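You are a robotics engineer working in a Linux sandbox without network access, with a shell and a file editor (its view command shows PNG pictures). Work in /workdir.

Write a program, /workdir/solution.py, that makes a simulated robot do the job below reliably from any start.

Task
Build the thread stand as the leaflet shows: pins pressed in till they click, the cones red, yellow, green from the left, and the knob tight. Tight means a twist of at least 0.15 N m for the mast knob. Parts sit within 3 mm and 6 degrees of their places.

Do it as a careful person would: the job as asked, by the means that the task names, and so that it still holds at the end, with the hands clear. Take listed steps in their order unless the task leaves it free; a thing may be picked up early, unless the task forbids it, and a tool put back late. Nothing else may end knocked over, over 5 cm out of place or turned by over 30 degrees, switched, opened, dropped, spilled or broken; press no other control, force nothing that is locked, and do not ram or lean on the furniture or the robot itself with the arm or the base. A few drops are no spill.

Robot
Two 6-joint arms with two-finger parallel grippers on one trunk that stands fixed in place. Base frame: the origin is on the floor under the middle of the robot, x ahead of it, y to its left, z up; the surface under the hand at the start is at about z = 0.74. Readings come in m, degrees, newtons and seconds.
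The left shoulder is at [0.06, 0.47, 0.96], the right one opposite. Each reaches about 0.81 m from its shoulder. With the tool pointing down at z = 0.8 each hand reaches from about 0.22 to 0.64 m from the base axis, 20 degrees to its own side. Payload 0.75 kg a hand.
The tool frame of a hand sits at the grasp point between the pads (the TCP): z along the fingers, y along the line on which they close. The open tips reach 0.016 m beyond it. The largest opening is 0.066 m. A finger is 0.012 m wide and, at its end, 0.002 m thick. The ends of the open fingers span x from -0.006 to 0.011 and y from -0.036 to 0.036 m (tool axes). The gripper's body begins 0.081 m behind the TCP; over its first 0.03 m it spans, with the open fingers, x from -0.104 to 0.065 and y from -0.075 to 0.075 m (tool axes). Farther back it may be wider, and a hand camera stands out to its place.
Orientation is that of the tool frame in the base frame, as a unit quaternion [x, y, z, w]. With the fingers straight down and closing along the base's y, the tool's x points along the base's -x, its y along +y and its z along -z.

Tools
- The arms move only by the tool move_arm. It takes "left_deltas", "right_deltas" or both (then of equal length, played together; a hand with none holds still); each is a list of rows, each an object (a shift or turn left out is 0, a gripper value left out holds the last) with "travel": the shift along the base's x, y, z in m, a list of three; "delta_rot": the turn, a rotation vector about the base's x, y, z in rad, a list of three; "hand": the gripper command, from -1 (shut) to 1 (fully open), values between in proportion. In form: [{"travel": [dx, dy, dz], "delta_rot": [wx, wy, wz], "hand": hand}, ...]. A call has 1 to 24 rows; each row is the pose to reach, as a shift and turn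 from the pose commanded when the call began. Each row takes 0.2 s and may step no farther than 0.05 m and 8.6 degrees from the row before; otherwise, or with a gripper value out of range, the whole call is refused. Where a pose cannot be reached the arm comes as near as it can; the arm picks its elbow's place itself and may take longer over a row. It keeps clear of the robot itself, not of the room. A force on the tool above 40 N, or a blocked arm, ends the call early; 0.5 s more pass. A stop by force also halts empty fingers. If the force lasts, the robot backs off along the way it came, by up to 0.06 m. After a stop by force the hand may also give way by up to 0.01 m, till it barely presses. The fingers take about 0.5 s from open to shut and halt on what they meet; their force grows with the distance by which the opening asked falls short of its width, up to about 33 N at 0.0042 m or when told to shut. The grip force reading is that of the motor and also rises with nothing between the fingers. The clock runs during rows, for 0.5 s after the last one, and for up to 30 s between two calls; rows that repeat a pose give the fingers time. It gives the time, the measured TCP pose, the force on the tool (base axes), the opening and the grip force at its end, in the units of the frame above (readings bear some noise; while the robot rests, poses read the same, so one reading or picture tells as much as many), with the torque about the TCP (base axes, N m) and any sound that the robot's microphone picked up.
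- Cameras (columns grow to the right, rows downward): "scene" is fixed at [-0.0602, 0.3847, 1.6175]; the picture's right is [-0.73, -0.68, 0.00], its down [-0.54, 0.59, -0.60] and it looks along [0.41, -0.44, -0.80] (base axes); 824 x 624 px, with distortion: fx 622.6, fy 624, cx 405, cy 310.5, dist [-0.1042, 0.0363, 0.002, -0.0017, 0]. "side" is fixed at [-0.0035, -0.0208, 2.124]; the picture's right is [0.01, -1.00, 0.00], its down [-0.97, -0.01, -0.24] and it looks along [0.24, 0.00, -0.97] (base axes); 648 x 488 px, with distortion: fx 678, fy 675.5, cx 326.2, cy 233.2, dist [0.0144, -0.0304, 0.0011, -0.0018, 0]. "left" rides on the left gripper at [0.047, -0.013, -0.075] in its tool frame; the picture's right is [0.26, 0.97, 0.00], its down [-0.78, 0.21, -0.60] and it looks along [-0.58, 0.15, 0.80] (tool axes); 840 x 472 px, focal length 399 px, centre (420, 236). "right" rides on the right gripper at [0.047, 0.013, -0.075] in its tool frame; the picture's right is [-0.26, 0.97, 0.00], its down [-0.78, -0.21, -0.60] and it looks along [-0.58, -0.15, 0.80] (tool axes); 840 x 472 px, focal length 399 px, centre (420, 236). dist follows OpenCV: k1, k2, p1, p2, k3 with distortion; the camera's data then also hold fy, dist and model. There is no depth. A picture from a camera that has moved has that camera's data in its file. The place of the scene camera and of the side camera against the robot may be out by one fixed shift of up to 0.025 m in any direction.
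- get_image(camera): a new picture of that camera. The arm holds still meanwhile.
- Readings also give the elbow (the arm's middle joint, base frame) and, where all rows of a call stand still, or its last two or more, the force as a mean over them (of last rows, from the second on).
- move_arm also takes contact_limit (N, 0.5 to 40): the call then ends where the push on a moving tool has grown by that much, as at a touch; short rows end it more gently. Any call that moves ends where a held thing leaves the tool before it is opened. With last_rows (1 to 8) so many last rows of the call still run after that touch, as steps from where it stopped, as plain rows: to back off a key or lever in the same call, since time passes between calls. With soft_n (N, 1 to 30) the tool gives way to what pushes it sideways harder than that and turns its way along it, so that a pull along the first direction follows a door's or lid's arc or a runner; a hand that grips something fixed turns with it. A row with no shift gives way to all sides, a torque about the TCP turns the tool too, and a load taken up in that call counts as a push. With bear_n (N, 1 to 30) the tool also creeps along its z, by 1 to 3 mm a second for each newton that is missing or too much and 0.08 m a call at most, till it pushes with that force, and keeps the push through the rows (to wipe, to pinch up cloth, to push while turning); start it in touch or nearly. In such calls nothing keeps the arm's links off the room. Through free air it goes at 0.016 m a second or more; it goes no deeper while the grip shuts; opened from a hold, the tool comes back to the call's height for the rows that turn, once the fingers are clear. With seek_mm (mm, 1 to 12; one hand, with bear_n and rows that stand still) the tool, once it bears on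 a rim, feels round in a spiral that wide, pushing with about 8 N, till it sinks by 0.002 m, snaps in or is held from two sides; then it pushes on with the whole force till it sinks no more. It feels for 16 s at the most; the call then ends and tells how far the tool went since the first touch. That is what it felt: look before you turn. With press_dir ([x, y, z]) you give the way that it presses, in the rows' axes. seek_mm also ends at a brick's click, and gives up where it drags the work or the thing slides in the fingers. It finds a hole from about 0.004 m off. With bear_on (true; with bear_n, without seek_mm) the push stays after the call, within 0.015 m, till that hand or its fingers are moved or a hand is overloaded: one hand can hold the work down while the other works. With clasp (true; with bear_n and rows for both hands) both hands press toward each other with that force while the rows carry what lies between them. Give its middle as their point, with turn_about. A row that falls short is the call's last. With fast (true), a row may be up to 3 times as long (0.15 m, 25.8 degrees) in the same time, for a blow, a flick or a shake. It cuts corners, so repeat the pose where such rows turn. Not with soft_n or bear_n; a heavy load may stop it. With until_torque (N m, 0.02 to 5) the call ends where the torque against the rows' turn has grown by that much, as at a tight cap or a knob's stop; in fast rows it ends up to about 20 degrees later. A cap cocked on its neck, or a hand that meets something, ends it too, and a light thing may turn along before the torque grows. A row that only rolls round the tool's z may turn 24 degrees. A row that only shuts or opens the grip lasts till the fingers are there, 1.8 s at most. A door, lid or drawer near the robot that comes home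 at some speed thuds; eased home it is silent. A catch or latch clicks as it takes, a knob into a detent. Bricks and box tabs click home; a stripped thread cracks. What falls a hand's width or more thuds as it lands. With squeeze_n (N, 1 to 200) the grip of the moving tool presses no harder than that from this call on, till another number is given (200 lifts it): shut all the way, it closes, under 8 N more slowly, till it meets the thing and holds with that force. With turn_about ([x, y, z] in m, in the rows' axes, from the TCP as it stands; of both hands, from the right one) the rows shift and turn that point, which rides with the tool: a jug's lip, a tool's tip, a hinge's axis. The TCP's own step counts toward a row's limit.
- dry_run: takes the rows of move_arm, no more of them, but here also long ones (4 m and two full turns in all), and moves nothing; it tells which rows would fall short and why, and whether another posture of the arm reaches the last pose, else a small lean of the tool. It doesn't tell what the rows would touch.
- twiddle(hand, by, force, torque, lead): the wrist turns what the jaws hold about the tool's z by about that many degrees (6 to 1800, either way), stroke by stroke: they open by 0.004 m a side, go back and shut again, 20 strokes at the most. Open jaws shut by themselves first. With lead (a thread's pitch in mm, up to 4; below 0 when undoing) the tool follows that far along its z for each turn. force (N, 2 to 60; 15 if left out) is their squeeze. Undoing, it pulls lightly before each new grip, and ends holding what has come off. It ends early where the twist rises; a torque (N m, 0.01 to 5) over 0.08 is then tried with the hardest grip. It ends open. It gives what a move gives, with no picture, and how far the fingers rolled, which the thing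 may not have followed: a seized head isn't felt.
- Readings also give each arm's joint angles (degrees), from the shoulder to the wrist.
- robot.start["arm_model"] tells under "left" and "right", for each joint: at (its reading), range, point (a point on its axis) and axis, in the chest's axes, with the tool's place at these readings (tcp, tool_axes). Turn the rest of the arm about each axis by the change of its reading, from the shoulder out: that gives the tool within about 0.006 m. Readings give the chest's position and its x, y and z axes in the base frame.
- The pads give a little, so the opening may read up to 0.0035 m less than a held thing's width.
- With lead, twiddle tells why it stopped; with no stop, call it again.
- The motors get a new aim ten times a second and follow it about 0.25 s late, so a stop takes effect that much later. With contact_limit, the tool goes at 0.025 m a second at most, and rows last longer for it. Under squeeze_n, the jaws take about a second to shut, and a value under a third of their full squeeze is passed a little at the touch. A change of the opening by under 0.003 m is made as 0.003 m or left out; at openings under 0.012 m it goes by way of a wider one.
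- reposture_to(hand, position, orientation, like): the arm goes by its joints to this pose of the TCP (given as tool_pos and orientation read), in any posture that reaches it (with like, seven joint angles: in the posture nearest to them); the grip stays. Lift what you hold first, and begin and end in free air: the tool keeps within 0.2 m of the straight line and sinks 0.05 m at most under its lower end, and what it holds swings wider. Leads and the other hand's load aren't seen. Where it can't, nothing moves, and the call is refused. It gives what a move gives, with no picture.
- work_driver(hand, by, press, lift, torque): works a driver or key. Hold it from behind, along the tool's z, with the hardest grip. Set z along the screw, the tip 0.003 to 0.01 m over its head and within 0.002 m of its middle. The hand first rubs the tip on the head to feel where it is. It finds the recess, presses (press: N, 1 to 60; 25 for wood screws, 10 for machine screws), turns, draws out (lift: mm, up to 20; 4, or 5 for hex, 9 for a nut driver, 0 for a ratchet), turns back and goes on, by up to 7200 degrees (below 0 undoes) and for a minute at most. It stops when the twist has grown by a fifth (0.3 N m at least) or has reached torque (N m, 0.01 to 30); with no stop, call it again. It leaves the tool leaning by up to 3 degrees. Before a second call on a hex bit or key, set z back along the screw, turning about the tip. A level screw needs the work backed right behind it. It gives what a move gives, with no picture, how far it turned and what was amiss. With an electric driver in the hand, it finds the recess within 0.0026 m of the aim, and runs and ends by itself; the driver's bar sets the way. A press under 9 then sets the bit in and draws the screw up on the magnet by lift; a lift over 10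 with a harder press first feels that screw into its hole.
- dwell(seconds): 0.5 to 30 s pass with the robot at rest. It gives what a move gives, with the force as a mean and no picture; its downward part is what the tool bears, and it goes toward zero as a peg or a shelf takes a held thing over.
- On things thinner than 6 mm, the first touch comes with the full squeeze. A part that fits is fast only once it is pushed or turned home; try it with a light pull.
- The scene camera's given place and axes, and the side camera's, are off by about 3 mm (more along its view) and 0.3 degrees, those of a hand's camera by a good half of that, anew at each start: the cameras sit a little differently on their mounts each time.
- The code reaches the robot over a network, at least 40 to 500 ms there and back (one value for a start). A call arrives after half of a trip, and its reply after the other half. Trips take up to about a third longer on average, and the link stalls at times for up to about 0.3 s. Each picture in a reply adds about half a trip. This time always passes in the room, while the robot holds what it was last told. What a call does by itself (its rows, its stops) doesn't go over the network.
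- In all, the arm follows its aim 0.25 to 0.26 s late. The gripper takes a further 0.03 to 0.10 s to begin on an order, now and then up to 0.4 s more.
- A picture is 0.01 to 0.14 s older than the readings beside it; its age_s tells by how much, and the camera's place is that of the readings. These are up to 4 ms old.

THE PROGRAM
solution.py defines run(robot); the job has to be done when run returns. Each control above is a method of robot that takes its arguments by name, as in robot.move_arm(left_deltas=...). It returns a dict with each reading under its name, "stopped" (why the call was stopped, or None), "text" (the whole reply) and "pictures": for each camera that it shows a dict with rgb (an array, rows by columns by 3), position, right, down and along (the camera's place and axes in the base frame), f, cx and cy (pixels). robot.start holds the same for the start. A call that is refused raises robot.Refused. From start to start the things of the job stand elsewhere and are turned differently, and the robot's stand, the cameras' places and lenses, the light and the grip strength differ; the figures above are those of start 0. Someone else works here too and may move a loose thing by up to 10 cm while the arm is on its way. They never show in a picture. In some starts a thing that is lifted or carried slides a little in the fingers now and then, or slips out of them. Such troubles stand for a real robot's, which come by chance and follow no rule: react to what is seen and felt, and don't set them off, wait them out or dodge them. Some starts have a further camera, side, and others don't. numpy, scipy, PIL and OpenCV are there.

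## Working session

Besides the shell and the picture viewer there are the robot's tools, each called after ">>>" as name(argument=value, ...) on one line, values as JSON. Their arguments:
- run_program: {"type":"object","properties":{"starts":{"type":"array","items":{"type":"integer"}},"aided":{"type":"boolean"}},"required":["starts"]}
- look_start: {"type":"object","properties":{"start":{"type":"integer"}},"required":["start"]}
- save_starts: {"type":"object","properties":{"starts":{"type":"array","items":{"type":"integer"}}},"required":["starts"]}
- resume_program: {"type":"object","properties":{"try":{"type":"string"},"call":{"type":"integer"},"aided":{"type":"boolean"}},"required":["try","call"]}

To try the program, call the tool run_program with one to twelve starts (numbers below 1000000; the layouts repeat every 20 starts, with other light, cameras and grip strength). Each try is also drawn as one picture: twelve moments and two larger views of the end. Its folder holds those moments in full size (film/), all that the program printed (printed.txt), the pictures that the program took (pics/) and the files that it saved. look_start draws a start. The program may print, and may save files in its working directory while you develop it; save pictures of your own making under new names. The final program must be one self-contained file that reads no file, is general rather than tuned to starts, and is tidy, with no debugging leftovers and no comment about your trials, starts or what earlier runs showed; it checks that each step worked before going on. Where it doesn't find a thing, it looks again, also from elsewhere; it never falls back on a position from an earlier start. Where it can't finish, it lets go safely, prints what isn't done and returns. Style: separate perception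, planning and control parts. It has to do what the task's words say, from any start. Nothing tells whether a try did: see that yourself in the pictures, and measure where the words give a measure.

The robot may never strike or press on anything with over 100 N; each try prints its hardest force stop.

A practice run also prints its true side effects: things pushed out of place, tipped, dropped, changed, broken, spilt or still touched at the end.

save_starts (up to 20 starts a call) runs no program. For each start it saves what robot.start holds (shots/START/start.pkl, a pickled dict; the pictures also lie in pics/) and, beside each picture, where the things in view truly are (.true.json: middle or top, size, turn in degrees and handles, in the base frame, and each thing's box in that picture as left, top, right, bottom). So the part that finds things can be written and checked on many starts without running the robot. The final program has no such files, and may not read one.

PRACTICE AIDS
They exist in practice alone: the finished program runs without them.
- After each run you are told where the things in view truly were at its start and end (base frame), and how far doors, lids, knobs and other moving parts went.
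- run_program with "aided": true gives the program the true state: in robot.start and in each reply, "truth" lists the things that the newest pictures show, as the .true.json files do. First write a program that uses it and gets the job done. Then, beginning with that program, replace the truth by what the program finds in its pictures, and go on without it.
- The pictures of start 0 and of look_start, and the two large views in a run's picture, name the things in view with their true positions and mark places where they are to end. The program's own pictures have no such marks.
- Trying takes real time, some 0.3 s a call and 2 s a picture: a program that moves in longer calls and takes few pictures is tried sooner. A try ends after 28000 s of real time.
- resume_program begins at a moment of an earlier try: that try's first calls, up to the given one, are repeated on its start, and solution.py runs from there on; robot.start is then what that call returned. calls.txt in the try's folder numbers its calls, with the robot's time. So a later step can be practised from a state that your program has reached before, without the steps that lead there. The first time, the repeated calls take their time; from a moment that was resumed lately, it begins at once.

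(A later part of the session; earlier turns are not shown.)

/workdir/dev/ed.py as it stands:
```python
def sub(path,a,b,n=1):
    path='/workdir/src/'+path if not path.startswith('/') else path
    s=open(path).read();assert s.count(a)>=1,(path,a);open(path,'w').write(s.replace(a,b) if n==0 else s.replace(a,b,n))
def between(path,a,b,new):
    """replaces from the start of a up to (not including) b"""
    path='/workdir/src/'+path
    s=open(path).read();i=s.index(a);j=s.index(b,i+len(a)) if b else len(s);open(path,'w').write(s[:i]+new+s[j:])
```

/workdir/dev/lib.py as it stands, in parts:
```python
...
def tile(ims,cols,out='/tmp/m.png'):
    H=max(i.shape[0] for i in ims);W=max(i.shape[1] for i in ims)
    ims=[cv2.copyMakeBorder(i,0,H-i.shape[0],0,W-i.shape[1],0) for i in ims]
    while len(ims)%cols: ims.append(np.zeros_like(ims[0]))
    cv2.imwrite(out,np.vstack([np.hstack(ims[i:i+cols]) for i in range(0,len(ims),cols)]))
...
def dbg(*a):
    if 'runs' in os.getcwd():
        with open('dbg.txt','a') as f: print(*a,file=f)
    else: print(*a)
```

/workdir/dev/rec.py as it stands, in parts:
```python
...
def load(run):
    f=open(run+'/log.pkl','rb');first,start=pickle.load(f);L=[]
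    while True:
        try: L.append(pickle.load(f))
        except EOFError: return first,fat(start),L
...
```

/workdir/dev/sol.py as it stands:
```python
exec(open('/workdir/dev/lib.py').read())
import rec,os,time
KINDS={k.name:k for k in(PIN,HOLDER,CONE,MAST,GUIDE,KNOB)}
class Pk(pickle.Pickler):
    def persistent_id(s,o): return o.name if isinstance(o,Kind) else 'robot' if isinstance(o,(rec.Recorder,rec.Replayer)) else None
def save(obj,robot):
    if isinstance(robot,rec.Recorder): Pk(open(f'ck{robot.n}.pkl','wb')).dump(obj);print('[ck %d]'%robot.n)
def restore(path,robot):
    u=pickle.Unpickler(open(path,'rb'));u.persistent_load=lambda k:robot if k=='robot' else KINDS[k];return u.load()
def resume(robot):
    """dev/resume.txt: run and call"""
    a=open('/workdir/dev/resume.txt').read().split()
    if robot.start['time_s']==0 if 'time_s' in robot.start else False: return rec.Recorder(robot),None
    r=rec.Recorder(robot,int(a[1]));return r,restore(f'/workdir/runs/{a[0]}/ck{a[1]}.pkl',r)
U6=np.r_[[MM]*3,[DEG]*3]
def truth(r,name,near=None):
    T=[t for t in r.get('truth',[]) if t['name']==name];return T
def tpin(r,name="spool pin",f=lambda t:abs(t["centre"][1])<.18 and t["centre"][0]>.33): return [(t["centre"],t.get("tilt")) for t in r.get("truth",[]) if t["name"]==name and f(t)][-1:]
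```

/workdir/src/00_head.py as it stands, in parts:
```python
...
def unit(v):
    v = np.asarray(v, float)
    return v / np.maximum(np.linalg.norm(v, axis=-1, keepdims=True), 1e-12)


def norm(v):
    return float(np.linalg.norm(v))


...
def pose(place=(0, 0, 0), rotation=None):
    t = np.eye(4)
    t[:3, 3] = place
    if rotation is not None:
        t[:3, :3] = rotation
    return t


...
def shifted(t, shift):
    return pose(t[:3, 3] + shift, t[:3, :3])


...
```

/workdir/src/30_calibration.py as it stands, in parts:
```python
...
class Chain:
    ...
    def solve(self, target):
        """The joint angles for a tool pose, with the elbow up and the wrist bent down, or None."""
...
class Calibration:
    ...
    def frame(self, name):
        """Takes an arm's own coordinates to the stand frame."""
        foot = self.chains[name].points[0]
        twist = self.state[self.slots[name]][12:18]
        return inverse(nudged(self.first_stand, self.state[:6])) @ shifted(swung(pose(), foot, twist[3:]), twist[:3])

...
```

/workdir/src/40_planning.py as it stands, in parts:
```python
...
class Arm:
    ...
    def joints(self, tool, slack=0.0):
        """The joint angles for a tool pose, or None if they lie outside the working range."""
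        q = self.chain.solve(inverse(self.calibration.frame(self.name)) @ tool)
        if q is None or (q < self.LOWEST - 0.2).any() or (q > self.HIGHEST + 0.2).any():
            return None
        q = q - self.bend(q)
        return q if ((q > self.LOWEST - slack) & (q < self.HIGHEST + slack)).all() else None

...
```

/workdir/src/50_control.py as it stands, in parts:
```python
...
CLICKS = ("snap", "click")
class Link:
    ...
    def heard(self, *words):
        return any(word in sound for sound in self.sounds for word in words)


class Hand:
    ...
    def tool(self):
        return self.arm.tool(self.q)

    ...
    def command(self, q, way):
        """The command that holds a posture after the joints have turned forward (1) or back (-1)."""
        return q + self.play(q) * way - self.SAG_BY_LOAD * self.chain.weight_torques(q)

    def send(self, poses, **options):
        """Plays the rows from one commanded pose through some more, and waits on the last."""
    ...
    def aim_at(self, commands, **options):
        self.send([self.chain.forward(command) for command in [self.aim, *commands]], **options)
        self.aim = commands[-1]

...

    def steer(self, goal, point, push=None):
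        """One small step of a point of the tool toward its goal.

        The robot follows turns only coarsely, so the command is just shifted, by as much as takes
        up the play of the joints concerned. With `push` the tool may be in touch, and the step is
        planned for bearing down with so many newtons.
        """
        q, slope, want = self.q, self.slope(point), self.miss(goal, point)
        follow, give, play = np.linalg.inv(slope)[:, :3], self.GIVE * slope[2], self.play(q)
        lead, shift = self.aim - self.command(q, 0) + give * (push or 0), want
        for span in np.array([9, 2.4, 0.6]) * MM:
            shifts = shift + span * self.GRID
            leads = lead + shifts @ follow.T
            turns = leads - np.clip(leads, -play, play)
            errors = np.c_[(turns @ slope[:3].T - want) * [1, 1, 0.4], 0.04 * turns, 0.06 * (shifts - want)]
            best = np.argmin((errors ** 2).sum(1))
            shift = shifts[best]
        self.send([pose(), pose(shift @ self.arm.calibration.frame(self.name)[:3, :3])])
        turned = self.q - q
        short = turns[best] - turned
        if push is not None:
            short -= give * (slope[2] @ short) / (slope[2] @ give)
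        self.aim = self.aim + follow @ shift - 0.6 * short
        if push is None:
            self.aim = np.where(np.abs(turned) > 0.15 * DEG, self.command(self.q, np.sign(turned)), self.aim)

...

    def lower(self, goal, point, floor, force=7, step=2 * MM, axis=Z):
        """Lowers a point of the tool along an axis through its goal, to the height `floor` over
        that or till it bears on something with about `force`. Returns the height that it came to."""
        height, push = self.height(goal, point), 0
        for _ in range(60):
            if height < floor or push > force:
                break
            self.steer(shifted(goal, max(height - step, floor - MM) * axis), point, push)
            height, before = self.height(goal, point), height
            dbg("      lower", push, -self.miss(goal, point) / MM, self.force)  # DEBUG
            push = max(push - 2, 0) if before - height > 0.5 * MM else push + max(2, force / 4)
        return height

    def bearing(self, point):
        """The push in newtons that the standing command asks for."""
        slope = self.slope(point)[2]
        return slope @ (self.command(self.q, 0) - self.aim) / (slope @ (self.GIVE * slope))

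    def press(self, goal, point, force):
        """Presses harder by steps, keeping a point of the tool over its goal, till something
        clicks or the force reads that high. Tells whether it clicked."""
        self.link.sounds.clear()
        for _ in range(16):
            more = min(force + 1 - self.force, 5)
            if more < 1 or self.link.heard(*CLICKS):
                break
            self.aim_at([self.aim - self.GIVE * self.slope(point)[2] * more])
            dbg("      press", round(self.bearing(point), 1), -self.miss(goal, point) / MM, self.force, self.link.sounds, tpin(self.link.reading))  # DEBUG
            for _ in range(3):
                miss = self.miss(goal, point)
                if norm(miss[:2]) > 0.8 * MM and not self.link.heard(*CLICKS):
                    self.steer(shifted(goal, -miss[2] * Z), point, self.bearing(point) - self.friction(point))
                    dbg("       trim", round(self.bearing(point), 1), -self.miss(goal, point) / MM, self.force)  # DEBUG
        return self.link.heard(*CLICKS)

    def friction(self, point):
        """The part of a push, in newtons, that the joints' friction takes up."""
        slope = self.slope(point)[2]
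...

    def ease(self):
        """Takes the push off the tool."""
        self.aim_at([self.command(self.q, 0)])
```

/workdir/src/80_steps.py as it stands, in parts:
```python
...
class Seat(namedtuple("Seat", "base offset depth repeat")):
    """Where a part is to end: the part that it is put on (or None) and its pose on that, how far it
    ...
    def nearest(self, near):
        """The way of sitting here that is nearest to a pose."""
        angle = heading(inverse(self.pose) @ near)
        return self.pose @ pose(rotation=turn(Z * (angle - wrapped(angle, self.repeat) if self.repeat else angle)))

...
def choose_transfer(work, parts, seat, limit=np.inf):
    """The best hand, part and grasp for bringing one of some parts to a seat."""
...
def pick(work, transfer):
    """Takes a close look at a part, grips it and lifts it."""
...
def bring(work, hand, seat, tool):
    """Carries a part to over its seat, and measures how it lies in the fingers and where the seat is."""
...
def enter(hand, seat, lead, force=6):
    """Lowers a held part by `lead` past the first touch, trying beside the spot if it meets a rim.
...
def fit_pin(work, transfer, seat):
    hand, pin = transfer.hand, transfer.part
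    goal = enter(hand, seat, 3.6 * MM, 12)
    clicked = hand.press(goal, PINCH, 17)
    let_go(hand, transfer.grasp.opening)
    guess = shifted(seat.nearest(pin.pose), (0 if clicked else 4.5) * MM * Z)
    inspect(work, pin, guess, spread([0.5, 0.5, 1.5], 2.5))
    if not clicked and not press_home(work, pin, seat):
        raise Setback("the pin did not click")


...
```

```bash
cd /workdir; head -60 runs/027_start0/dbg.txt | cut -c1-150; python - <<'E'
import sys;sys.path.insert(0,'/workdir/dev')
from sol import *
first,start,L=rec.load('runs/027_start0')
for n,nm,a,r in L[8:75]:
    t=[t for t in r.get('truth',[]) if t['name']=='spool pin' and abs(t['centre'][1]+.02)<.03]
    print(n,nm[:4],r.get('right_tool_pos'),r.get('right_width'),[(x['centre'],x.get('tilt'),x.get('yaw')) for x in t])
E
```

```text
pin
   sight pin 0.71 57 [ 0.23 -0.07 -0.03 -0.07  0.04 -0.  ] [1] s001
   width 0.0106 hold err [ 0.28 -0.34  1.93 -0.21  0.05 -0.33]
   sight pin 0.74 134 [ 0.34  0.16  0.56  0.57 -0.36 -0.  ] [1, 1, 1] s002
    peck [0. 0. 0.] [ 0.04 -0.4  13.1 ] 2.9
      lower 0 [ 0.6   0.04 12.29] 2.7
      lower 0 [ 0.12  0.04 11.74] 2.2
      lower 0 [-0.12  0.21 10.52] 1.4
      lower 0 [ 0.11  0.56 10.04] 3.1
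      lower 3.0 [0.57 1.27 9.85] 3.6
      lower 6.0 [0.54 1.35 9.44] 5.0
      lower 9.0 [0.48 1.43 8.42] 6.2
      lower 7.0 [0.4  1.33 8.48] 6.7
      lower 10.0 [0.74 1.35 8.48] 6.3
    peck [-0.44  0.41  0.  ] [-0.09  0.25 12.22] 2.6
      lower 0 [ 1.14  0.55 11.96] 2.7
      lower 3.0 [ 1.12  0.33 11.76] 2.0
      lower 6.0 [ 0.55 -0.37  9.85] 5.3
      lower 4.0 [ 0.47 -0.4   8.73] 6.5
      lower 2.0 [ 0.47 -0.31  8.74] 7.3
      lower 5.0 [0.94 0.33 7.89] 8.4
      lower 3.0 [0.97 0.6  7.87] 9.6
      lower 6.0 [0.87 0.68 7.83] 7.4
      lower 9.0 [0.88 0.63 7.8 ] 7.4
      lower 12.0 [0.99 0.57 7.83] 8.7
    peck [ 0.07 -0.85  0.  ] [ 0.33 -0.11 14.47] 1.7
      lower 0 [ 0.33  0.1  13.91] 2.6
      lower 0 [ 0.05 -0.03 13.09] 2.7
      lower 0 [-0.89  0.12 10.73] 1.7
      lower 0 [-0.72 -0.13  9.68] 5.4
      lower 0 [-0.66 -0.03  9.3 ] 6.6
      lower 3.0 [0.29 1.32 8.55] 7.2
      lower 1.0 [0.81 1.99 8.32] 7.4
      lower 4.0 [0.76 1.97 7.96] 7.9
      lower 7.0 [0.61 1.88 7.95] 6.8
      lower 10.0 [0.42 1.68 7.65] 6.7
    peck [0.63 0.82 0.  ] [-0.28 -0.39 13.59] 0.2
      lower 0 [-1.07 -1.17 10.55] 0.7
      lower 0 [-0.83 -0.67 10.21] 3.1
      lower 3.0 [-0.13 -0.04  9.14] 4.8
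      lower 1.0 [0.32 0.97 9.02] 6.4
      lower 4.0 [0.4  1.08 7.86] 6.6
      lower 2.0 [0.36 1.02 7.86] 6.2
      lower 5.0 [0.45 0.97 7.62] 8.9
      lower 8.0 [0.45 0.97 7.62] 8.3
      lower 11.0 [0.51 1.09 7.61] 7.2
    peck [-1.18 -0.21  0.  ] [-0.09  0.06 13.67] 1.6
      lower 0 [ 0.12 -0.62 11.46] 2.9
      lower 0 [ 0.6  -0.18 11.41] 4.2
      lower 3.0 [ 1.16  0.71 11.12] 6.7
      lower 6.0 [ 1.16  0.71 11.12] 4.6
      lower 9.0 [ 1.18  0.81 11.16] 6.7
      lower 12.0 [ 1.12  0.91 11.24] 7.7
    peck [ 1.13 -0.72  0.  ] [ 0.05 -0.6  13.65] 1.3
      lower 0 [-0.04 -0.7  13.12] 0.9
      lower 0 [ 0.3  -0.33 12.57] -0.9
      lower 0 [ 0.72  1.37 12.47] 2.3
      lower 3.0 [ 0.56  0.75 11.3 ] 4.0
      lower 1.0 [ 0.55  0.85 11.31] 5.5
      lower 4.0 [ 0.64  0.89 11.31] 8.4
147 move [0.2727, -0.2826, 0.8398] 0.0257 []
148 move [0.2725, -0.2824, 0.8361] 0.0257 []
149 move [0.2732, -0.2832, 0.8358] 0.0257 []
150 move [0.2731, -0.2833, 0.8357] 0.0106 []
151 move [0.2707, -0.2842, 0.8629] 0.0106 []
152 move [0.3578, -0.0251, 0.8566] 0.0106 [([0.352, -0.02, 0.817], 1, -75.0)]
153 move [0.3578, -0.0249, 0.8567] 0.0106 [([0.352, -0.019, 0.817], 1, -75.0)]
154 move [0.3579, -0.0245, 0.8569] 0.0106 [([0.352, -0.019, 0.817], 1, -75.0)]
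155 get_ None None [([0.352, -0.019, 0.817], 1, -75.0)]
156 move [0.358, -0.0241, 0.8568] 0.0106 [([0.352, -0.018, 0.817], 1, -75.0)]
157 move [0.358, -0.024, 0.8568] 0.0106 [([0.352, -0.018, 0.817], 1, -75.0)]
158 get_ None None [([0.352, -0.018, 0.817], 1, -75.0)]
159 get_ None None [([0.352, -0.018, 0.817], 1, -75.0)]
160 move [0.3584, -0.0243, 0.8723] 0.0106 [([0.353, -0.02, 0.833], 1, -75.0)]
161 move [0.3574, -0.023, 0.859] 0.0106 [([0.352, -0.018, 0.819], 0, -75.0)]
162 move [0.3569, -0.0229, 0.8534] 0.0106 [([0.351, -0.018, 0.814], 1, -75.0)]
163 move [0.3566, -0.0255, 0.8506] 0.0106 [([0.351, -0.021, 0.811], 1, -74.0)]
164 move [0.3573, -0.0246, 0.8504] 0.0106 [([0.351, -0.02, 0.811], 1, -74.0)]
165 move [0.3556, -0.024, 0.87] 0.0106 [([0.35, -0.02, 0.83], 0, -75.0)]
166 move [0.3568, -0.024, 0.8587] 0.0106 [([0.351, -0.019, 0.819], 0, -75.0)]
167 move [0.3571, -0.0251, 0.8545] 0.0106 [([0.351, -0.02, 0.815], 0, -75.0)]
168 move [0.3579, -0.0251, 0.8514] 0.0106 [([0.352, -0.021, 0.812], 0, -75.0)]
169 move [0.3581, -0.025, 0.8497] 0.0106 [([0.353, -0.02, 0.81], 0, -75.0)]
170 move [0.3586, -0.0247, 0.8488] 0.0106 [([0.353, -0.02, 0.809], 0, -75.0)]
171 move [0.3581, -0.0247, 0.8483] 0.0106 [([0.352, -0.02, 0.809], 0, -75.0)]
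172 move [0.358, -0.0244, 0.8471] 0.0106 [([0.352, -0.02, 0.807], 1, -75.0)]
173 move [0.3582, -0.0241, 0.8466] 0.0106 [([0.352, -0.019, 0.807], 1, -75.0)]
174 move [0.3585, -0.0236, 0.8464] 0.0106 [([0.353, -0.019, 0.807], 1, -75.0)]
175 move [0.3586, -0.0236, 0.846] 0.0106 [([0.353, -0.019, 0.806], 1, -75.0)]
176 move [0.3585, -0.0236, 0.845] 0.0106 [([0.353, -0.019, 0.805], 1, -75.0)]
177 move [0.3583, -0.0239, 0.845] 0.0106 [([0.352, -0.019, 0.805], 1, -75.0)]
178 move [0.3584, -0.0243, 0.845] 0.0106 [([0.352, -0.02, 0.805], 1, -75.0)]
179 move [0.3587, -0.0244, 0.8451] 0.0106 [([0.353, -0.02, 0.805], 1, -75.0)]
180 move [0.3545, -0.0217, 0.8736] 0.0106 [([0.348, -0.017, 0.834], 1, -75.0)]
181 move [0.3566, -0.0228, 0.8568] 0.0106 [([0.351, -0.018, 0.817], 1, -75.0)]
182 move [0.3568, -0.0232, 0.8554] 0.0106 [([0.351, -0.019, 0.815], 2, -75.0)]
183 move [0.3575, -0.0238, 0.8522] 0.0106 [([0.351, -0.02, 0.813], 2, -75.0)]
184 move [0.3577, -0.0235, 0.8488] 0.0106 [([0.352, -0.019, 0.809], 2, -75.0)]
185 move [0.3588, -0.0234, 0.8485] 0.0106 [([0.353, -0.019, 0.809], 2, -75.0)]
186 move [0.3588, -0.0236, 0.8483] 0.0106 [([0.353, -0.019, 0.809], 2, -75.0)]
187 move [0.3583, -0.0242, 0.8464] 0.0106 [([0.352, -0.02, 0.807], 1, -73.0)]
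188 move [0.3582, -0.0243, 0.8453] 0.0106 [([0.352, -0.02, 0.806], 1, -73.0)]
189 move [0.3582, -0.0242, 0.8453] 0.0106 [([0.352, -0.02, 0.806], 1, -73.0)]
190 move [0.3583, -0.0239, 0.8444] 0.0106 [([0.352, -0.019, 0.805], 1, -73.0)]
191 move [0.3583, -0.0237, 0.8444] 0.0106 [([0.352, -0.019, 0.805], 1, -73.0)]
192 move [0.3582, -0.0237, 0.8443] 0.0106 [([0.352, -0.019, 0.805], 1, -73.0)]
193 move [0.358, -0.0241, 0.8443] 0.0106 [([0.352, -0.019, 0.805], 1, -73.0)]
194 move [0.3579, -0.0245, 0.8443] 0.0106 [([0.352, -0.02, 0.805], 1, -73.0)]
195 move [0.3578, -0.0247, 0.8443] 0.0106 [([0.352, -0.02, 0.805], 0, -73.0)]
196 move [0.3519, -0.0224, 0.871] 0.0106 [([0.346, -0.018, 0.831], 0, -73.0)]
197 move [0.3569, -0.0255, 0.8574] 0.0106 [([0.351, -0.02, 0.818], 0, -73.0)]
198 move [0.3569, -0.0256, 0.8554] 0.0106 [([0.351, -0.021, 0.816], 0, -73.0)]
199 move [0.3584, -0.0257, 0.8513] 0.0106 [([0.353, -0.021, 0.812], 0, -73.0)]
200 move [0.3583, -0.0258, 0.851] 0.0106 [([0.353, -0.021, 0.811], 0, -73.0)]
201 move [0.3583, -0.0256, 0.8505] 0.0106 [([0.353, -0.021, 0.811], 0, -73.0)]
202 move [0.3581, -0.0256, 0.8496] 0.0106 [([0.353, -0.021, 0.81], 0, -73.0)]
203 move [0.3573, -0.0253, 0.8473] 0.0106 [([0.352, -0.02, 0.808], 0, -71.0)]
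204 move [0.3574, -0.0254, 0.8462] 0.0106 [([0.352, -0.02, 0.807], 0, -71.0)]
205 move [0.3574, -0.0254, 0.8459] 0.0106 [([0.352, -0.02, 0.806], 0, -71.0)]
206 move [0.3583, -0.0242, 0.8451] 0.0106 [([0.352, -0.019, 0.806], 1, -70.0)]
207 move [0.3586, -0.0239, 0.8449] 0.0106 [([0.353, -0.019, 0.805], 1, -70.0)]
208 move [0.3585, -0.024, 0.8445] 0.0106 [([0.353, -0.019, 0.805], 1, -70.0)]
209 move [0.3584, -0.0243, 0.8445] 0.0106 [([0.352, -0.019, 0.805], 1, -70.0)]
210 move [0.3582, -0.0245, 0.8441] 0.0103 [([0.352, -0.02, 0.805], 1, -70.0)]
211 move [0.3582, -0.0255, 0.8446] 0.0103 [([0.352, -0.02, 0.805], 0, -69.0)]
212 move [0.3545, -0.0241, 0.8688] 0.0106 [([0.349, -0.019, 0.829], 1, -69.0)]
213 move [0.3571, -0.0257, 0.8555] 0.0106 [([0.352, -0.021, 0.816], 0, -69.0)]
```

View /workdir/runs/027_start0/s002.jpg

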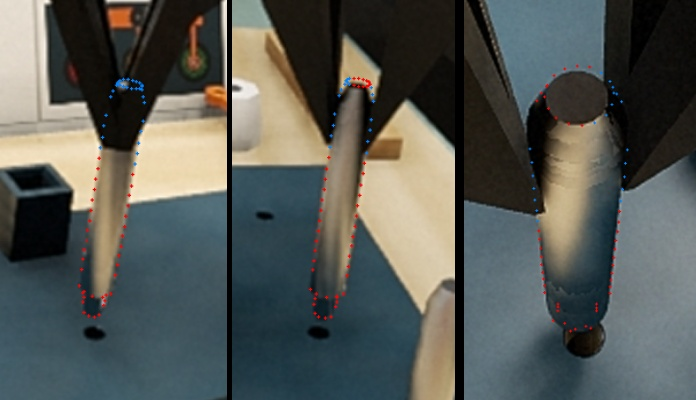

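```bash
cd /workdir; python - <<'E'
import sys;sys.path.insert(0,'/workdir/dev')
from sol import *
first,start,L=rec.load('runs/027_start0')
R=unit([.358-.06,-.024+.47,0]);B=np.array([R,np.cross(Z,R),Z])
for n,nm,a,r in L:
    if 166<=n<=179 or 184<=n<=195: print(n,B@np.array(a['right_deltas'][-1]['travel'])/MM,B@(r['right_tool_pos']-np.array([.358,-.024,.845]))/MM,B@r['right_wrist_force'],r.get('right_mean force'),r['right_joint angles'])
E
```

```text
166 [ -3.59  -3.08 -32.17] [-0.67  1.   13.7 ] [4.77 0.42 2.8 ] None [55.3, 44.9, 0.0, 59.1, 2.9, 78.8, -1.6]
167 [ 0.93 -1.   -2.61] [-1.41  0.14  9.5 ] [-8.24  0.63  1.5 ] None [55.2, 45.3, 0.0, 59.1, 2.9, 78.7, -1.6]
168 [ 0.31 -0.46 -2.48] [-0.97 -0.53  6.4 ] [-10.87   0.07   0.9 ] None [55.1, 45.7, 0.0, 59.1, 2.9, 78.4, -1.6]
169 [ 0.21  0.41 -1.51] [-0.78 -0.64  4.7 ] [-9.04  0.57  2.9 ] None [55.1, 45.9, 0.0, 59.1, 2.9, 78.3, -1.6]
170 [ 0.42  2.39 -1.71] [-0.25 -0.89  3.8 ] [-6.46 -0.23  2.7 ] None [55.1, 45.9, 0.0, 59.1, 2.9, 78.1, -1.6]
171 [ 0.16  0.23 -0.3 ] [-0.53 -0.47  3.3 ] [-8.51 -0.4   2.2 ] None [55.1, 46.0, 0.0, 59.0, 2.9, 78.1, -1.6]
172 [ 0.27  0.08 -1.  ] [-0.33 -0.22  2.1 ] [-15.39  -0.54   1.4 ] None [55.2, 46.2, 0.0, 59.0, 2.9, 78.1, -1.6]
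173 [ 0.21 -2.8  -0.99] [ 0.03 -0.22  1.6 ] [-16.86   0.4    3.1 ] None [55.2, 46.3, 0.0, 58.8, 2.9, 78.1, -1.6]
174 [-1.36  0.28 -0.2 ] [ 0.61 -0.19  1.4 ] [3.61 0.36 3.6 ] None [55.1, 46.3, 0.0, 58.8, 2.9, 77.9, -1.6]
175 [-0.86 -0.63 -0.2 ] [ 0.67 -0.28  1.  ] [ 8.27 -0.13  5.  ] None [55.1, 46.3, 0.0, 58.9, 3.0, 77.8, -1.7]
176 [-0.88 -1.28 -0.2 ] [ 0.61 -0.19  0.  ] [14.23  0.85  6.2 ] None [55.1, 46.3, 0.0, 59.2, 3.0, 77.5, -1.8]
177 [-0.26  0.15 -0.7 ] [ 0.25 -0.19  0.  ] [15.56  0.29  6.7 ] None [55.1, 46.0, 0.0, 59.7, 3.0, 77.1, -1.8]
178 [-1.15 -0.67 -0.7 ] [-0.03 -0.5   0.  ] [16.28  0.65  6.3 ] None [55.1, 45.7, 0.0, 60.3, 3.0, 76.5, -1.9]
179 [ 4.9   3.92 11.02] [ 0.06 -0.8   0.1 ] [-6.85 -1.09 -2.4 ] None [55.0, 45.7, 0.0, 60.3, 3.3, 76.5, -1.8]
184 [ 0.41  0.02 -2.  ] [0.25 0.53 3.8 ] [-7.74 -0.12  2.6 ] None [55.3, 46.5, 0.0, 58.1, 2.8, 79.0, -1.4]
185 [ 0.43 -0.19 -1.5 ] [ 0.94 -0.33  3.5 ] [-0.97  0.91  2.7 ] None [55.2, 46.5, 0.0, 58.1, 2.8, 78.8, -1.5]
186 [-2.25  3.    1.38] [ 0.78 -0.44  3.3 ] [ 4.96 -0.05  2.  ] None [55.2, 46.5, 0.0, 58.1, 2.8, 78.8, -1.5]
187 [-0.68  0.41 -0.5 ] [ 0.   -0.36  1.4 ] [11.98 -0.29  5.3 ] None [55.2, 46.5, 0.0, 58.5, 2.8, 78.5, -1.5]
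188 [-0.03  0.51 -2.4 ] [-0.14 -0.33  0.3 ] [13.06 -0.29  6.5 ] None [55.2, 46.5, 0.0, 58.8, 2.8, 78.2, -1.5]
189 [ 2.32  0.33 -4.  ] [-0.06 -0.28  0.3 ] [-5.88 -1.28  7.3 ] None [55.2, 46.5, 0.0, 58.8, 2.8, 78.2, -1.5]
190 [-2.51  0.31  0.99] [ 0.25 -0.19 -0.6 ] [14.45 -1.29  8.4 ] None [55.2, 46.4, 0.0, 59.0, 2.7, 77.7, -1.4]
191 [-0.16  0.53 -1.3 ] [ 0.42 -0.08 -0.6 ] [11.65 -0.88  9.6 ] None [55.2, 46.4, 0.0, 59.1, 2.7, 77.6, -1.3]
192 [-0.74  0.19  1.6 ] [ 0.36  0.   -0.7 ] [14.56 -0.37  7.4 ] None [55.3, 46.3, 0.0, 59.2, 2.7, 77.5, -1.3]
193 [-0.84 -0.5  -1.6 ] [-0.08 -0.06 -0.7 ] [15.39 -0.9   7.4 ] None [55.3, 46.0, 0.0, 59.9, 2.7, 76.9, -1.3]
194 [-1.25 -2.83 -1.29] [-0.47 -0.19 -0.7 ] [15.59 -1.01  8.7 ] None [55.3, 45.7, 0.0, 60.4, 2.7, 76.4, -1.4]
195 [ 5.49  3.94 12.66] [-0.69 -0.22 -0.7 ] [17.64 -1.92  1.5 ] None [55.2, 45.6, 0.0, 60.6, 2.9, 76.3, -1.4]
```

```bash
cd /workdir; python - <<'E'
import sys;sys.path.insert(0,'/workdir/dev')
from ed import *
between('50_control.py','    def lower(','    def bearing(','''    def softness(self, point):
        """How far the command has to sink for each newton of push."""
        slope = self.slope(point)[2]
        return slope @ (self.GIVE * slope)

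    def push(self, point, more):
        """Bears down harder, by leading each joint as far as it will give."""
        self.aim_at([self.aim - self.GIVE * self.slope(point)[2] * more])

    def lower(self, goal, point, floor, force=7, step=2 * MM, axis=Z):
        """Lowers a point of the tool along an axis through its goal, to the height `floor` over
        that or till it bears on something with about `force`. Returns the height that it came to."""
        height, push, softness = self.height(goal, point), 0, self.softness(point)
        for _ in range(60):
            if height < floor or push > force:
                break
            if push == 0:
                asked = min(step, height - floor + MM)
                self.steer(shifted(goal, (height - asked) * axis), point, 0)
            elif push < 3:
                asked = 2.2 * MM
                self.shift(-asked * axis)
            else:
                asked = 3.5 * softness
                self.push(point, 3.5)
            sunk = height - self.height(goal, point)
            dbg("      lower %.1f" % push, -self.miss(goal, point) / MM, self.force)  # DEBUG
            height, push = height - sunk, 0 if sunk > asked / 2 else push + (asked - sunk) / softness
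        return height

''')
between('50_control.py','    def bearing(','    def ease(','''    def press(self, goal, point, force):
        """Presses harder by steps, keeping a point of the tool over its goal, till something
        clicks or the force reads that high. Tells whether it clicked."""
        self.link.sounds.clear()
        for _ in range(16):
            more = min(force + 1 - self.force, 5)
            if more < 2 or self.link.heard(*CLICKS):
                break
            self.push(point, more)
            dbg("      press", -self.miss(goal, point) / MM, self.force, self.link.sounds, tpin(self.link.reading))  # DEBUG
            for _ in range(2):
                miss, slope = self.miss(goal, point), self.slope(point)[2]
                if norm(miss[:2]) > MM and not self.link.heard(*CLICKS):
                    lead = slope @ (self.command(self.q, -np.sign(slope)) - self.aim)
                    self.steer(shifted(goal, -miss[2] * Z), point, lead / self.softness(point))
                    dbg("       trim", -self.miss(goal, point) / MM, self.force)  # DEBUG
        return self.link.heard(*CLICKS)

''')
sub('50_control.py','''    def steer(self''','''    def shift(self, shift):
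        """Shifts the command without turning it."""
        self.aim = self.aim + np.linalg.solve(self.slope(TIP), np.r_[shift, 0, 0, 0])
        self.send([pose(), pose(shift @ self.arm.calibration.frame(self.name)[:3, :3])])

    def steer(self''')
sub('50_control.py','''        self.send([pose(), pose(shift @ self.arm.calibration.frame(self.name)[:3, :3])])
        turned =''','''        self.shift(shift)
        turned =''')
sub('50_control.py','self.aim = self.aim + follow @ shift - 0.6 * short','self.aim = self.aim - 0.6 * short')
E
```

```text
(no output)
```

>>> resume_program(try="026_start0", call=138, aided=true)

```text
start 0: the program ran to its end; ended at 1011 s after 538 calls; force stops 0; side effects: none; picture: runs/028_start0/film.png
truly, at the start (base frame, m): cone holder middle [0.345, -0.22, 0.764], turned -90.0 degrees; serger cone middle [0.412, 0.172, 0.801], turned -51.0 degrees; cone holder middle [0.383, -0.287, 0.764], turned 86.0 degrees; serger cone middle [0.518, 0.277, 0.801], turned 43.0 degrees; cone holder middle [0.345, -0.36, 0.764], turned -90.0 degrees; serger cone middle [0.29, 0.2, 0.801], turned -90.0 degrees; square mast middle [0.43, -0.288, 0.766], turned 2.0 degrees; thread guide middle [0.509, -0.285, 0.763], turned 90.0 degrees; spool pin middle [0.27, -0.22, 0.795], turned -90.0 degrees; spool pin middle [0.27, -0.28, 0.795], turned -90.0 degrees; spool pin middle [0.27, -0.34, 0.795], turned -90.0 degrees; mast knob middle [0.262, 0.267, 0.757], turned 21.0 degrees; stand base middle [0.372, -0.02, 0.772], turned -90.0 degrees; cone stand board middle [0.38, -0.02, 0.751], turned -90.0 degrees; thread stand leaflet middle [0.625, -0.02, 0.883], turned -90.0 degrees
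truly, at the end (base frame, m): cone holder middle [0.353, -0.019, 0.78], turned -73.0 degrees; serger cone middle [0.353, 0.064, 0.817], turned -67.0 degrees; cone holder middle [0.353, 0.065, 0.78], turned -168.0 degrees; serger cone middle [0.353, -0.02, 0.817], turned -2.0 degrees; cone holder middle [0.353, -0.105, 0.78], turned -81.0 degrees; serger cone middle [0.351, -0.105, 0.817], turned -44.0 degrees; square mast middle [0.43, -0.288, 0.766], turned 13.0 degrees; thread guide middle [0.509, -0.285, 0.763], turned 90.0 degrees; spool pin middle [0.352, 0.065, 0.798], turned -131.0 degrees; spool pin middle [0.353, -0.019, 0.798], turned -76.0 degrees; spool pin middle [0.353, -0.104, 0.798], turned -75.0 degrees; mast knob middle [0.262, 0.267, 0.757], turned 21.0 degrees; stand base middle [0.372, -0.02, 0.772], turned -90.0 degrees; cone stand board middle [0.38, -0.02, 0.751], turned -90.0 degrees; thread stand leaflet middle [0.625, -0.02, 0.883], turned -90.0 degrees
pin right 0.0 0.0 [55.04 45.97 61.77  3.06 74.67 -2.04]
[0. 0. 0. 0. 0. 0.]
[ck 220]
pin right 0.06 0.0 [49.22 32.65 86.4   3.04 63.31  7.19]
[0. 0. 0. 0. 0. 0.]
[ck 289]
holder right 0.44 0.36 [59.48 54.13 55.82  2.82 57.5   2.52]
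[ 0.8   0.81  0.54 -0.35 -0.89  0.  ]
[ck 354]
holder right 0.0 0.0 [55.02 49.48 63.63  3.05 69.29 -2.04]
[-0.18  0.82  0.57 -0.11  0.42 -0.  ]
[ck 428]
holder right 0.04 0.0 [49.2  36.99 87.87  3.04 57.49  7.2 ]
[ 0.65  0.59 -0.27 -0.39  0.37 -0.  ]
[ck 490]
red cone left 0.01 0.0 [54.56 35.84 76.34 -0.1  67.05 -5.99]
[ 0.85 -0.63  1.46  0.14 -0.25  0.  ]
[ck 550]
yellow cone left 0.13 0.1 [59.17 44.77 60.22  0.67 66.32 -1.6 ]
[ 1.05 -0.03  0.6   1.37 -0.88 -0.01]
[ck 606]
green cone left 1.52 1.44 [63.77 45.84 63.12 -2.3  40.26  4.64]
[-1.32  0.59  0.59  0.95 -1.99 -0.02]
[ck 676]
```

```bash
cd /workdir; grep -v "lower\|trim" runs/028_start0/dbg.txt | cut -c1-130; grep -A45 "^yellow" runs/028_start0/dbg.txt | grep lower | head -24
```

```text
pin
   sight pin 0.75 57 [ 0.42 -0.01 -0.07  0.    0.    0.  ] [1] s001
   width 0.0106 hold err [-0.29 -0.28  1.73 -0.17  0.09  0.3 ]
   sight pin 0.78 135 [ 0.25 -0.12 -0.8   0.05 -0.11  0.  ] [1, 1, 1] s002
    peck [0. 0. 0.] [-1.22 -1.93 11.71] 2.0
      press [0.68 1.83 4.22] 17.9 [] [([0.352, -0.019, 0.803], 1)]
      press [0.04 0.79 4.14] 16.9 [] [([0.352, -0.02, 0.802], 1)]
   sight pin 0.82 124 [-0.12  0.23  0.01  0.31 -0.85  0.  ] [1, 1] s003
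   press_home right [55.15 43.93 60.28  3.05 78.21  1.81]
      press [-0.23  0.57 -0.31] 12.6 [] [([0.353, -0.018, 0.802], 2)]
      press [ 2.26 -0.91 -0.11] 14.8 [] [([0.354, -0.019, 0.802], 3)]
      press [ 3.25 -0.93 -0.42] 17.4 [] [([0.355, -0.019, 0.802], 4)]
      press [-0.67  0.44 -1.19] 23.8 [] [([0.353, -0.018, 0.802], 2)]
      press [-0.18 -0.21 -1.29] 25.0 [] [([0.353, -0.019, 0.801], 2)]
      press [-0.77 -2.19 -5.14] 26.5 ['snap'] [([0.352, -0.02, 0.798], 1)]
pin
   sight pin 0.74 54 [-0.29  0.01 -0.11 -0.02 -0.04 -0.  ] [1] s004
   width 0.0106 hold err [ 0.37 -0.    0.54 -0.14 -0.27  0.21]
   sight pin 0.75 121 [ 0.24  0.06  0.36  0.28 -0.17 -0.  ] [1, 1, 1] s005
    peck [0. 0. 0.] [ 0.15 -0.11 12.72] 2.3
      press [2.7  1.81 5.17] 15.4 [] [([0.354, -0.104, 0.802], 3)]
      press [1.2  1.2  4.89] 13.0 [] [([0.353, -0.104, 0.802], 2)]
      press [0.07 0.07 4.96] 16.5 [] [([0.352, -0.105, 0.802], 1)]
   sight pin 0.78 116 [-0.23  0.02  0.47 -0.69  0.13 -0.  ] [1, 1] s006
   press_home right [49.36 30.4  84.58  3.07 67.39  1.86]
      press [ 1.04  0.48 -0.28] 14.8 [] [([0.353, -0.104, 0.802], 2)]
      press [ 0.74 -1.3  -0.53] 14.4 [] [([0.353, -0.105, 0.802], 2)]
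      press [ 0.41 -1.71 -0.72] 18.2 [] [([0.353, -0.105, 0.802], 1)]
      press [ 1.82 -2.4  -1.3 ] 19.7 [] [([0.354, -0.105, 0.801], 2)]
holder
   sight holder 0.68 69 [-1.07  0.13 -0.18  0.07  0.07 -1.13] [0] s007
   width 0.0348 hold err [ 1.47 -1.45  2.14  0.16  0.24  0.37]
   sight holder 0.82 134 [ 0.98  0.74  0.06 -0.68  0.38 -2.03] [1, 1, 1] s008
   sight pin 0.79 137 [ 0.27  0.15 -0.17  0.02 -0.26  0.  ] [1, 1, 1] s009
    peck [0. 0. 0.] [-0.43 -0.13 79.04] 0.4
   seated at 1.0549180383039245
   sight holder 0.81 93 [ 0.8   0.81  0.54 -0.34 -0.89 -0.18] [1, 1] s010
holder
   sight holder 0.72 69 [-0.6  -0.15 -0.14  0.05  0.28  0.86] [1] s011
   width 0.0348 hold err [ 1.13  0.47  1.22  0.31  0.16 -0.16]
   sight holder 0.78 125 [ 0.14 -0.53 -0.14 -0.51  0.55  0.  ] [1, 1, 1] s012
   sight pin 0.79 124 [ 0.01  0.19 -0.33 -0.22  0.31  0.  ] [1, 1, 1] s013
    peck [0. 0. 0.] [ 0.47  0.62 79.6 ] 0.1
   seated at 0.9201793943165344
   sight holder 0.75 106 [-0.18  0.82  0.57 -0.11  0.41 -0.26] [1, 1] s014
holder
   sight holder 0.64 69 [-0.72  0.73 -0.09  0.1  -0.05  1.47] [0] s015
   width 0.0355 hold err [-0.08 -0.02  0.91 -0.06  0.26 -0.11]
   sight holder 0.79 119 [-1.14 -1.03 -0.43 -1.09  1.05  1.63] [1, 1, 1] s016
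   sight pin 0.83 128 [-0.05  0.04  0.34 -0.28  0.16  0.  ] [1, 1, 1] s017
    peck [0. 0. 0.] [ 0.57  0.65 81.18] 1.7
   seated at 0.5149680771992723
   sight holder 0.76 114 [ 0.65  0.59 -0.27 -0.37  0.4   2.61] [1, 1] s018
red cone
   sight red cone 0.86 80 [-0.87  0.77  0.42  0.14  0.18  0.  ] [0] s019
   width 0.0432 hold err [-0.89 -0.05 -0.33  0.26 -0.23 -0.23]
   sight red cone 0.76 150 [ 1.23 -0.49  0.26 -0.58 -0.84  0.  ] [1, 1, 1] s020
   sight pin 0.8 70 [ 0.23 -0.05  0.16 -0.32  0.27 -0.  ] [1, 1, 1] s021
    peck [0. 0. 0.] [ 0.75  0.38 81.84] 0.1
   seated at 1.9513825685384956
   sight red cone 0.86 140 [ 0.85 -0.63  1.46  0.14 -0.25  0.  ] [1, 1] s022
yellow cone
   sight yellow cone 0.85 80 [-1.42  0.57  0.88  0.07  0.26  0.  ] [0] s023
   width 0.0434 hold err [-0.12 -0.56 -0.31  0.01  0.04 -0.24]
   sight yellow cone 0.66 148 [ 0.08 -0.29  2.9  -0.44 -0.07  0.01] [1, 1, 1] s024
   sight pin 0.8 80 [ 0.22  0.08 -0.04 -0.74  0.41  0.  ] [1, 1, 1] s025
    peck [0. 0. 0.] [ 1.    1.57 81.5 ] 0.0
   seated at 5.628156791752076
   sight yellow cone 0.76 160 [ 1.05 -0.03  0.6   1.37 -0.88 -0.  ] [1, 1] s026
green cone
   sight green cone 0.82 68 [-0.06  1.28  0.24  0.25 -0.18 -0.  ] [1] s027
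   width 0.0425 hold err [ 0.75 -0.21 -0.55 -0.3   0.05 -0.65]
   sight green cone 0.75 110 [ 0.74 -1.54  2.64 -0.45  0.23  0.  ] [1, 1, 0] s028
   sight pin 0.77 84 [ 0.45 -0.09  0.11 -0.56  1.66 -0.01] [1, 1, 0] s029
    peck [0. 0. 0.] [ 2.09  1.26 79.94] 1.1
   seated at 4.960246349857172
   sight green cone 0.8 113 [-1.32  0.59  0.59  0.95 -1.99 -0.  ] [1, 1] s030
      lower 0.0 [-0.21  0.99 79.4 ] 0.7
      lower 0.0 [ 0.83  1.69 77.74] 1.0
      lower 0.0 [ 1.12  1.26 76.34] 0.8
      lower 0.0 [ 0.36  2.2  73.12] -0.9
      lower 0.0 [ 0.71  2.2  70.43] 0.6
      lower 0.0 [ 0.42  0.61 69.76] 0.9
      lower 0.8 [-0.08  1.64 66.26] 0.0
      lower 0.0 [ 0.51  1.46 61.03] 0.7
      lower 0.0 [ 0.21  1.35 56.12] 2.2
      lower 0.0 [ 0.17  1.55 49.92] 2.2
      lower 0.0 [-0.15  1.88 43.18] 1.0
      lower 0.0 [-0.41  2.21 37.39] 1.7
      lower 0.0 [ 0.18  0.74 30.9 ] 1.3
      lower 0.0 [ 0.16  0.8  26.23] 3.3
      lower 0.0 [-0.05  0.69 18.3 ] -0.5
      lower 0.0 [-1.09  2.32 10.95] 0.8
      lower 0.0 [ 0.78 -0.69  6.26] 2.7
      lower 0.0 [ 1.56 -2.55  5.71] 7.1
      lower 3.1 [ 1.53 -2.66  5.63] 8.7
      lower 0.0 [ 2.11  1.14 79.78] 0.5
      lower 0.7 [ 3.01 -0.68 79.8 ] 1.5
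      lower 1.6 [ 2.9  -0.16 77.08] 2.3
      lower 0.0 [ 3.12  0.3  75.3 ] 2.7
      lower 0.0 [ 2.69  0.42 75.21] -2.6
```

View /workdir/runs/028_start0/film.png

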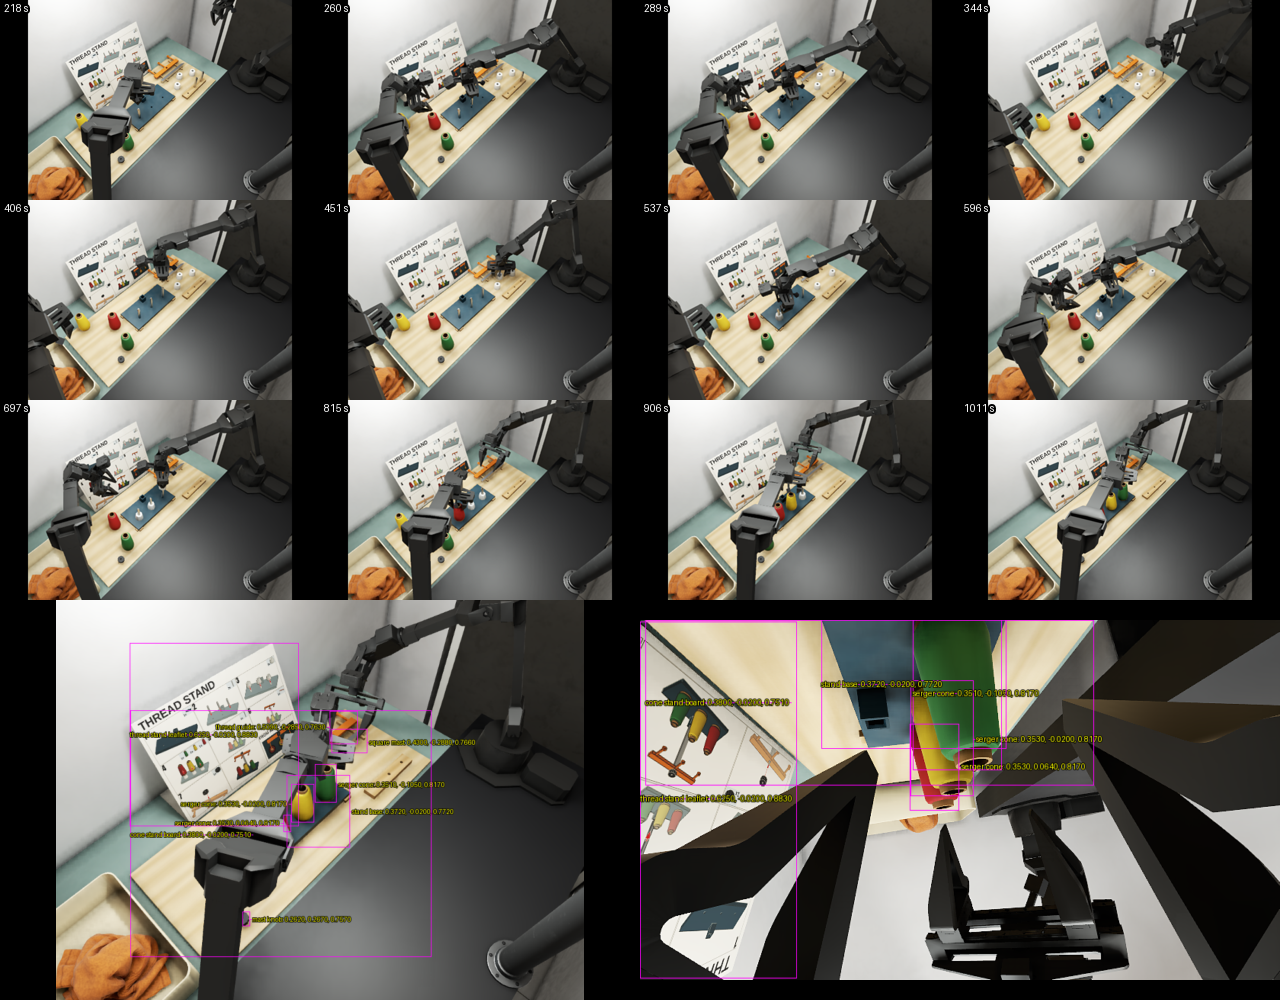

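```bash
cd /workdir; python - <<'E'
import sys;sys.path.insert(0,'/workdir/dev')
from ed import *
between('50_control.py','    def press(','    def ease(','''    def press(self, goal, point, force):
        """Presses harder by steps, keeping a point of the tool over its goal, till something
        clicks or the force reads that high. Tells whether it clicked."""
        self.link.sounds.clear()
        for _ in range(36):
            if self.force > force or self.link.heard(*CLICKS):
                break
            slope, aside = self.slope(point)[:3], self.miss(goal, point) * [1, 1, 0]
            more = np.interp(norm(aside), [MM, 3 * MM], [2.5, 0.5])
            self.shift(0.8 * aside - more * slope @ (self.GIVE * slope[2]))
            dbg("      press", -self.miss(goal, point) / MM, self.force, self.link.sounds, tpin(self.link.reading))  # DEBUG
        return self.link.heard(*CLICKS)

''')
sub('80_steps.py','''    goal = enter(hand, seat, 3.6 * MM, 12)
    clicked = hand.press(goal, PINCH, 17)
''','''    work.link.sounds.clear()
    goal = enter(hand, seat, 3.6 * MM, 12)
    hand.lower(goal, hand.hold[:3, 3], 5.3 * MM, 12)
    clicked = work.link.heard(*CLICKS)
''')
E
cat > dev/exp.py <<'E'
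import sys;sys.path.insert(0,'/workdir/dev')
from sol import *
def run(robot):
    robot,(w,done)=resume(robot)
    def free(kind,colour=None): return [p for p in w.parts if p.kind is kind and not p.is_fitted and colour in (None,p.colour)]
    while len(done)<10:
        i=len(done)
        if i==9: parts,seat,how=free(MAST),Seat(None,pose(SOCKET-30*MM*Z),30*MM,np.pi/2),slide_on
        tr=choose_transfer(w,parts,seat)
        print(tr.part.name,tr.hand.name,round(tr.cost,2),round(tr.grasp.cost,2),tr.hand.arm.joints(tr.pick)/DEG,tr.hand.arm.joints(tr.place)/DEG,tr.grasp.tool[:3,2:].T);dbg(tr.part.name)
        pick(w,tr);bring(w,tr.hand,seat,tr.place);how(w,tr,seat);tr.part.is_fitted=True;done.append(tr.part)
        print(gap(tr.part.pose,seat.nearest(tr.part.pose))/U6);save((w,done),robot)
E
echo "028_start0 676" > dev/resume.txt
```

```text
(no output)
```

>>> resume_program(try="028_start0", call=676, aided=true)

```text
start 0: the program ran to its end; ended at 1135 s after 84 calls; force stops 0; side effects: none; picture: runs/029_start0/film.png
truly, at the start (base frame, m): cone holder middle [0.345, -0.22, 0.764], turned -90.0 degrees; serger cone middle [0.412, 0.172, 0.801], turned -51.0 degrees; cone holder middle [0.383, -0.287, 0.764], turned 86.0 degrees; serger cone middle [0.518, 0.277, 0.801], turned 43.0 degrees; cone holder middle [0.345, -0.36, 0.764], turned -90.0 degrees; serger cone middle [0.29, 0.2, 0.801], turned -90.0 degrees; square mast middle [0.43, -0.288, 0.766], turned 2.0 degrees; thread guide middle [0.509, -0.285, 0.763], turned 90.0 degrees; spool pin middle [0.27, -0.22, 0.795], turned -90.0 degrees; spool pin middle [0.27, -0.28, 0.795], turned -90.0 degrees; spool pin middle [0.27, -0.34, 0.795], turned -90.0 degrees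; mast knob middle [0.262, 0.267, 0.757], turned 21.0 degrees; stand base middle [0.372, -0.02, 0.772], turned -90.0 degrees; cone stand board middle [0.38, -0.02, 0.751], turned -90.0 degrees; thread stand leaflet middle [0.625, -0.02, 0.883], turned -90.0 degrees
truly, at the end (base frame, m): cone holder middle [0.353, -0.019, 0.78], turned -73.0 degrees; serger cone middle [0.353, 0.064, 0.817], turned -67.0 degrees; cone holder middle [0.353, 0.065, 0.78], turned -168.0 degrees; serger cone middle [0.353, -0.02, 0.817], turned -2.0 degrees; cone holder middle [0.353, -0.105, 0.78], turned -81.0 degrees; serger cone middle [0.351, -0.105, 0.817], turned -44.0 degrees; square mast middle [0.415, -0.02, 0.868], turned -1.0 degrees; thread guide middle [0.509, -0.285, 0.763], turned 90.0 degrees; spool pin middle [0.352, 0.065, 0.798], turned -131.0 degrees; spool pin middle [0.352, -0.019, 0.798], turned -76.0 degrees; spool pin middle [0.353, -0.104, 0.798], turned -75.0 degrees; mast knob middle [0.262, 0.267, 0.757], turned 21.0 degrees; stand base middle [0.372, -0.02, 0.772], turned -90.0 degrees; thread stand leaflet middle [0.625, -0.02, 0.883], turned -90.0 degrees; cone stand board middle [0.38, -0.02, 0.751], turned -90.0 degrees; dryer basket middle [0.38, 0.523, 0.785], turned 0.0 degrees
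mast right 0.15 0.04 [ -0.03  31.48 113.85  55.17  49.39  52.24] [ 65.76  34.49  82.27 -60.85  59.45 103.  ] [[ 0.82  0.   -0.57]
 [-0.01  0.    0.16]]
[-0.35 -0.25  0.13 -0.25  0.04 -2.73]
[ck 760]
```

```bash
cd /workdir; cut -c1-130 runs/029_start0/dbg.txt; python - <<'E'
import cv2,sys;sys.path.insert(0,'/workdir/dev')
from sol import *
tile([cv2.imread(f'runs/029_start0/s00{i}.jpg') for i in (2,3)],1,'/tmp/m.jpg')
E
```

```text
mast
   sight mast 0.78 57 [ 1.8   1.55 -0.08  0.13  0.09 -0.88] [0] s001
   width 0.0132 hold err [-1.04 -0.13 -0.37  0.12  0.    0.3 ]
   sight mast 0.86 251 [ 0.92 -2.62  0.97 -1.08 -0.52 -0.92] [1, 1, 0] s002
    peck [0. 0. 0.] [-0.12 -0.17 33.5 ] 0.1
      lower 0.0 [ 0.32  0.33 32.6 ] 1.2
      lower 0.3 [ 0.26  0.52 31.74] 1.4
      lower 0.7 [ 0.49  1.23 31.21] 2.6
      lower 1.2 [ 0.6   1.65 30.57] 1.8
      lower 1.7 [ 1.4   2.6  30.35] 4.6
      lower 2.3 [ 1.86  2.6  30.37] 6.5
      lower 2.9 [ 2.24  2.7  30.38] 7.4
      lower 3.6 [ 2.68  2.99 30.67] 13.8
    peck [-0.44  0.41  0.  ] [ 0.33  0.47 33.78] 0.8
      lower 0.0 [ 0.46  0.79 33.25] 1.3
      lower 0.4 [ 0.8  -0.38 30.96] 0.0
      lower 0.0 [ 0.99  0.24 30.03] 1.3
      lower 0.3 [ 0.36 -0.88 27.64] 1.9
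      lower 0.0 [ 1.07 -1.11 27.28] 2.9
      lower 0.5 [ 1.64 -1.04 26.9 ] 4.8
      lower 1.0 [ 1.84 -1.15 22.15] 1.5
      lower 0.0 [ 1.75 -1.1  20.58] -0.4
      lower 0.0 [ 1.43 -1.14 15.32] 1.2
      lower 0.0 [ 1.8  -0.83 11.5 ] 3.8
      lower 0.0 [ 1.79 -0.99  7.11] 3.2
      lower 0.0 [ 1.28 -1.03  1.21] 2.1
      lower 0.0 [ 2.41 -0.87  0.43] 6.9
      lower 1.6 [ 3.5  -0.12  0.45] 7.6
      lower 2.2 [4.03 0.49 0.56] 9.0
      lower 2.9 [5.07 0.81 0.58] 10.4
      lower 3.6 [5.07 1.34 0.59] 16.3
   seated at 0.5928267096795281
   sight mast 0.87 218 [-0.35 -0.25  0.13 -0.25  0.04 -2.73] [1, 0] s003
```

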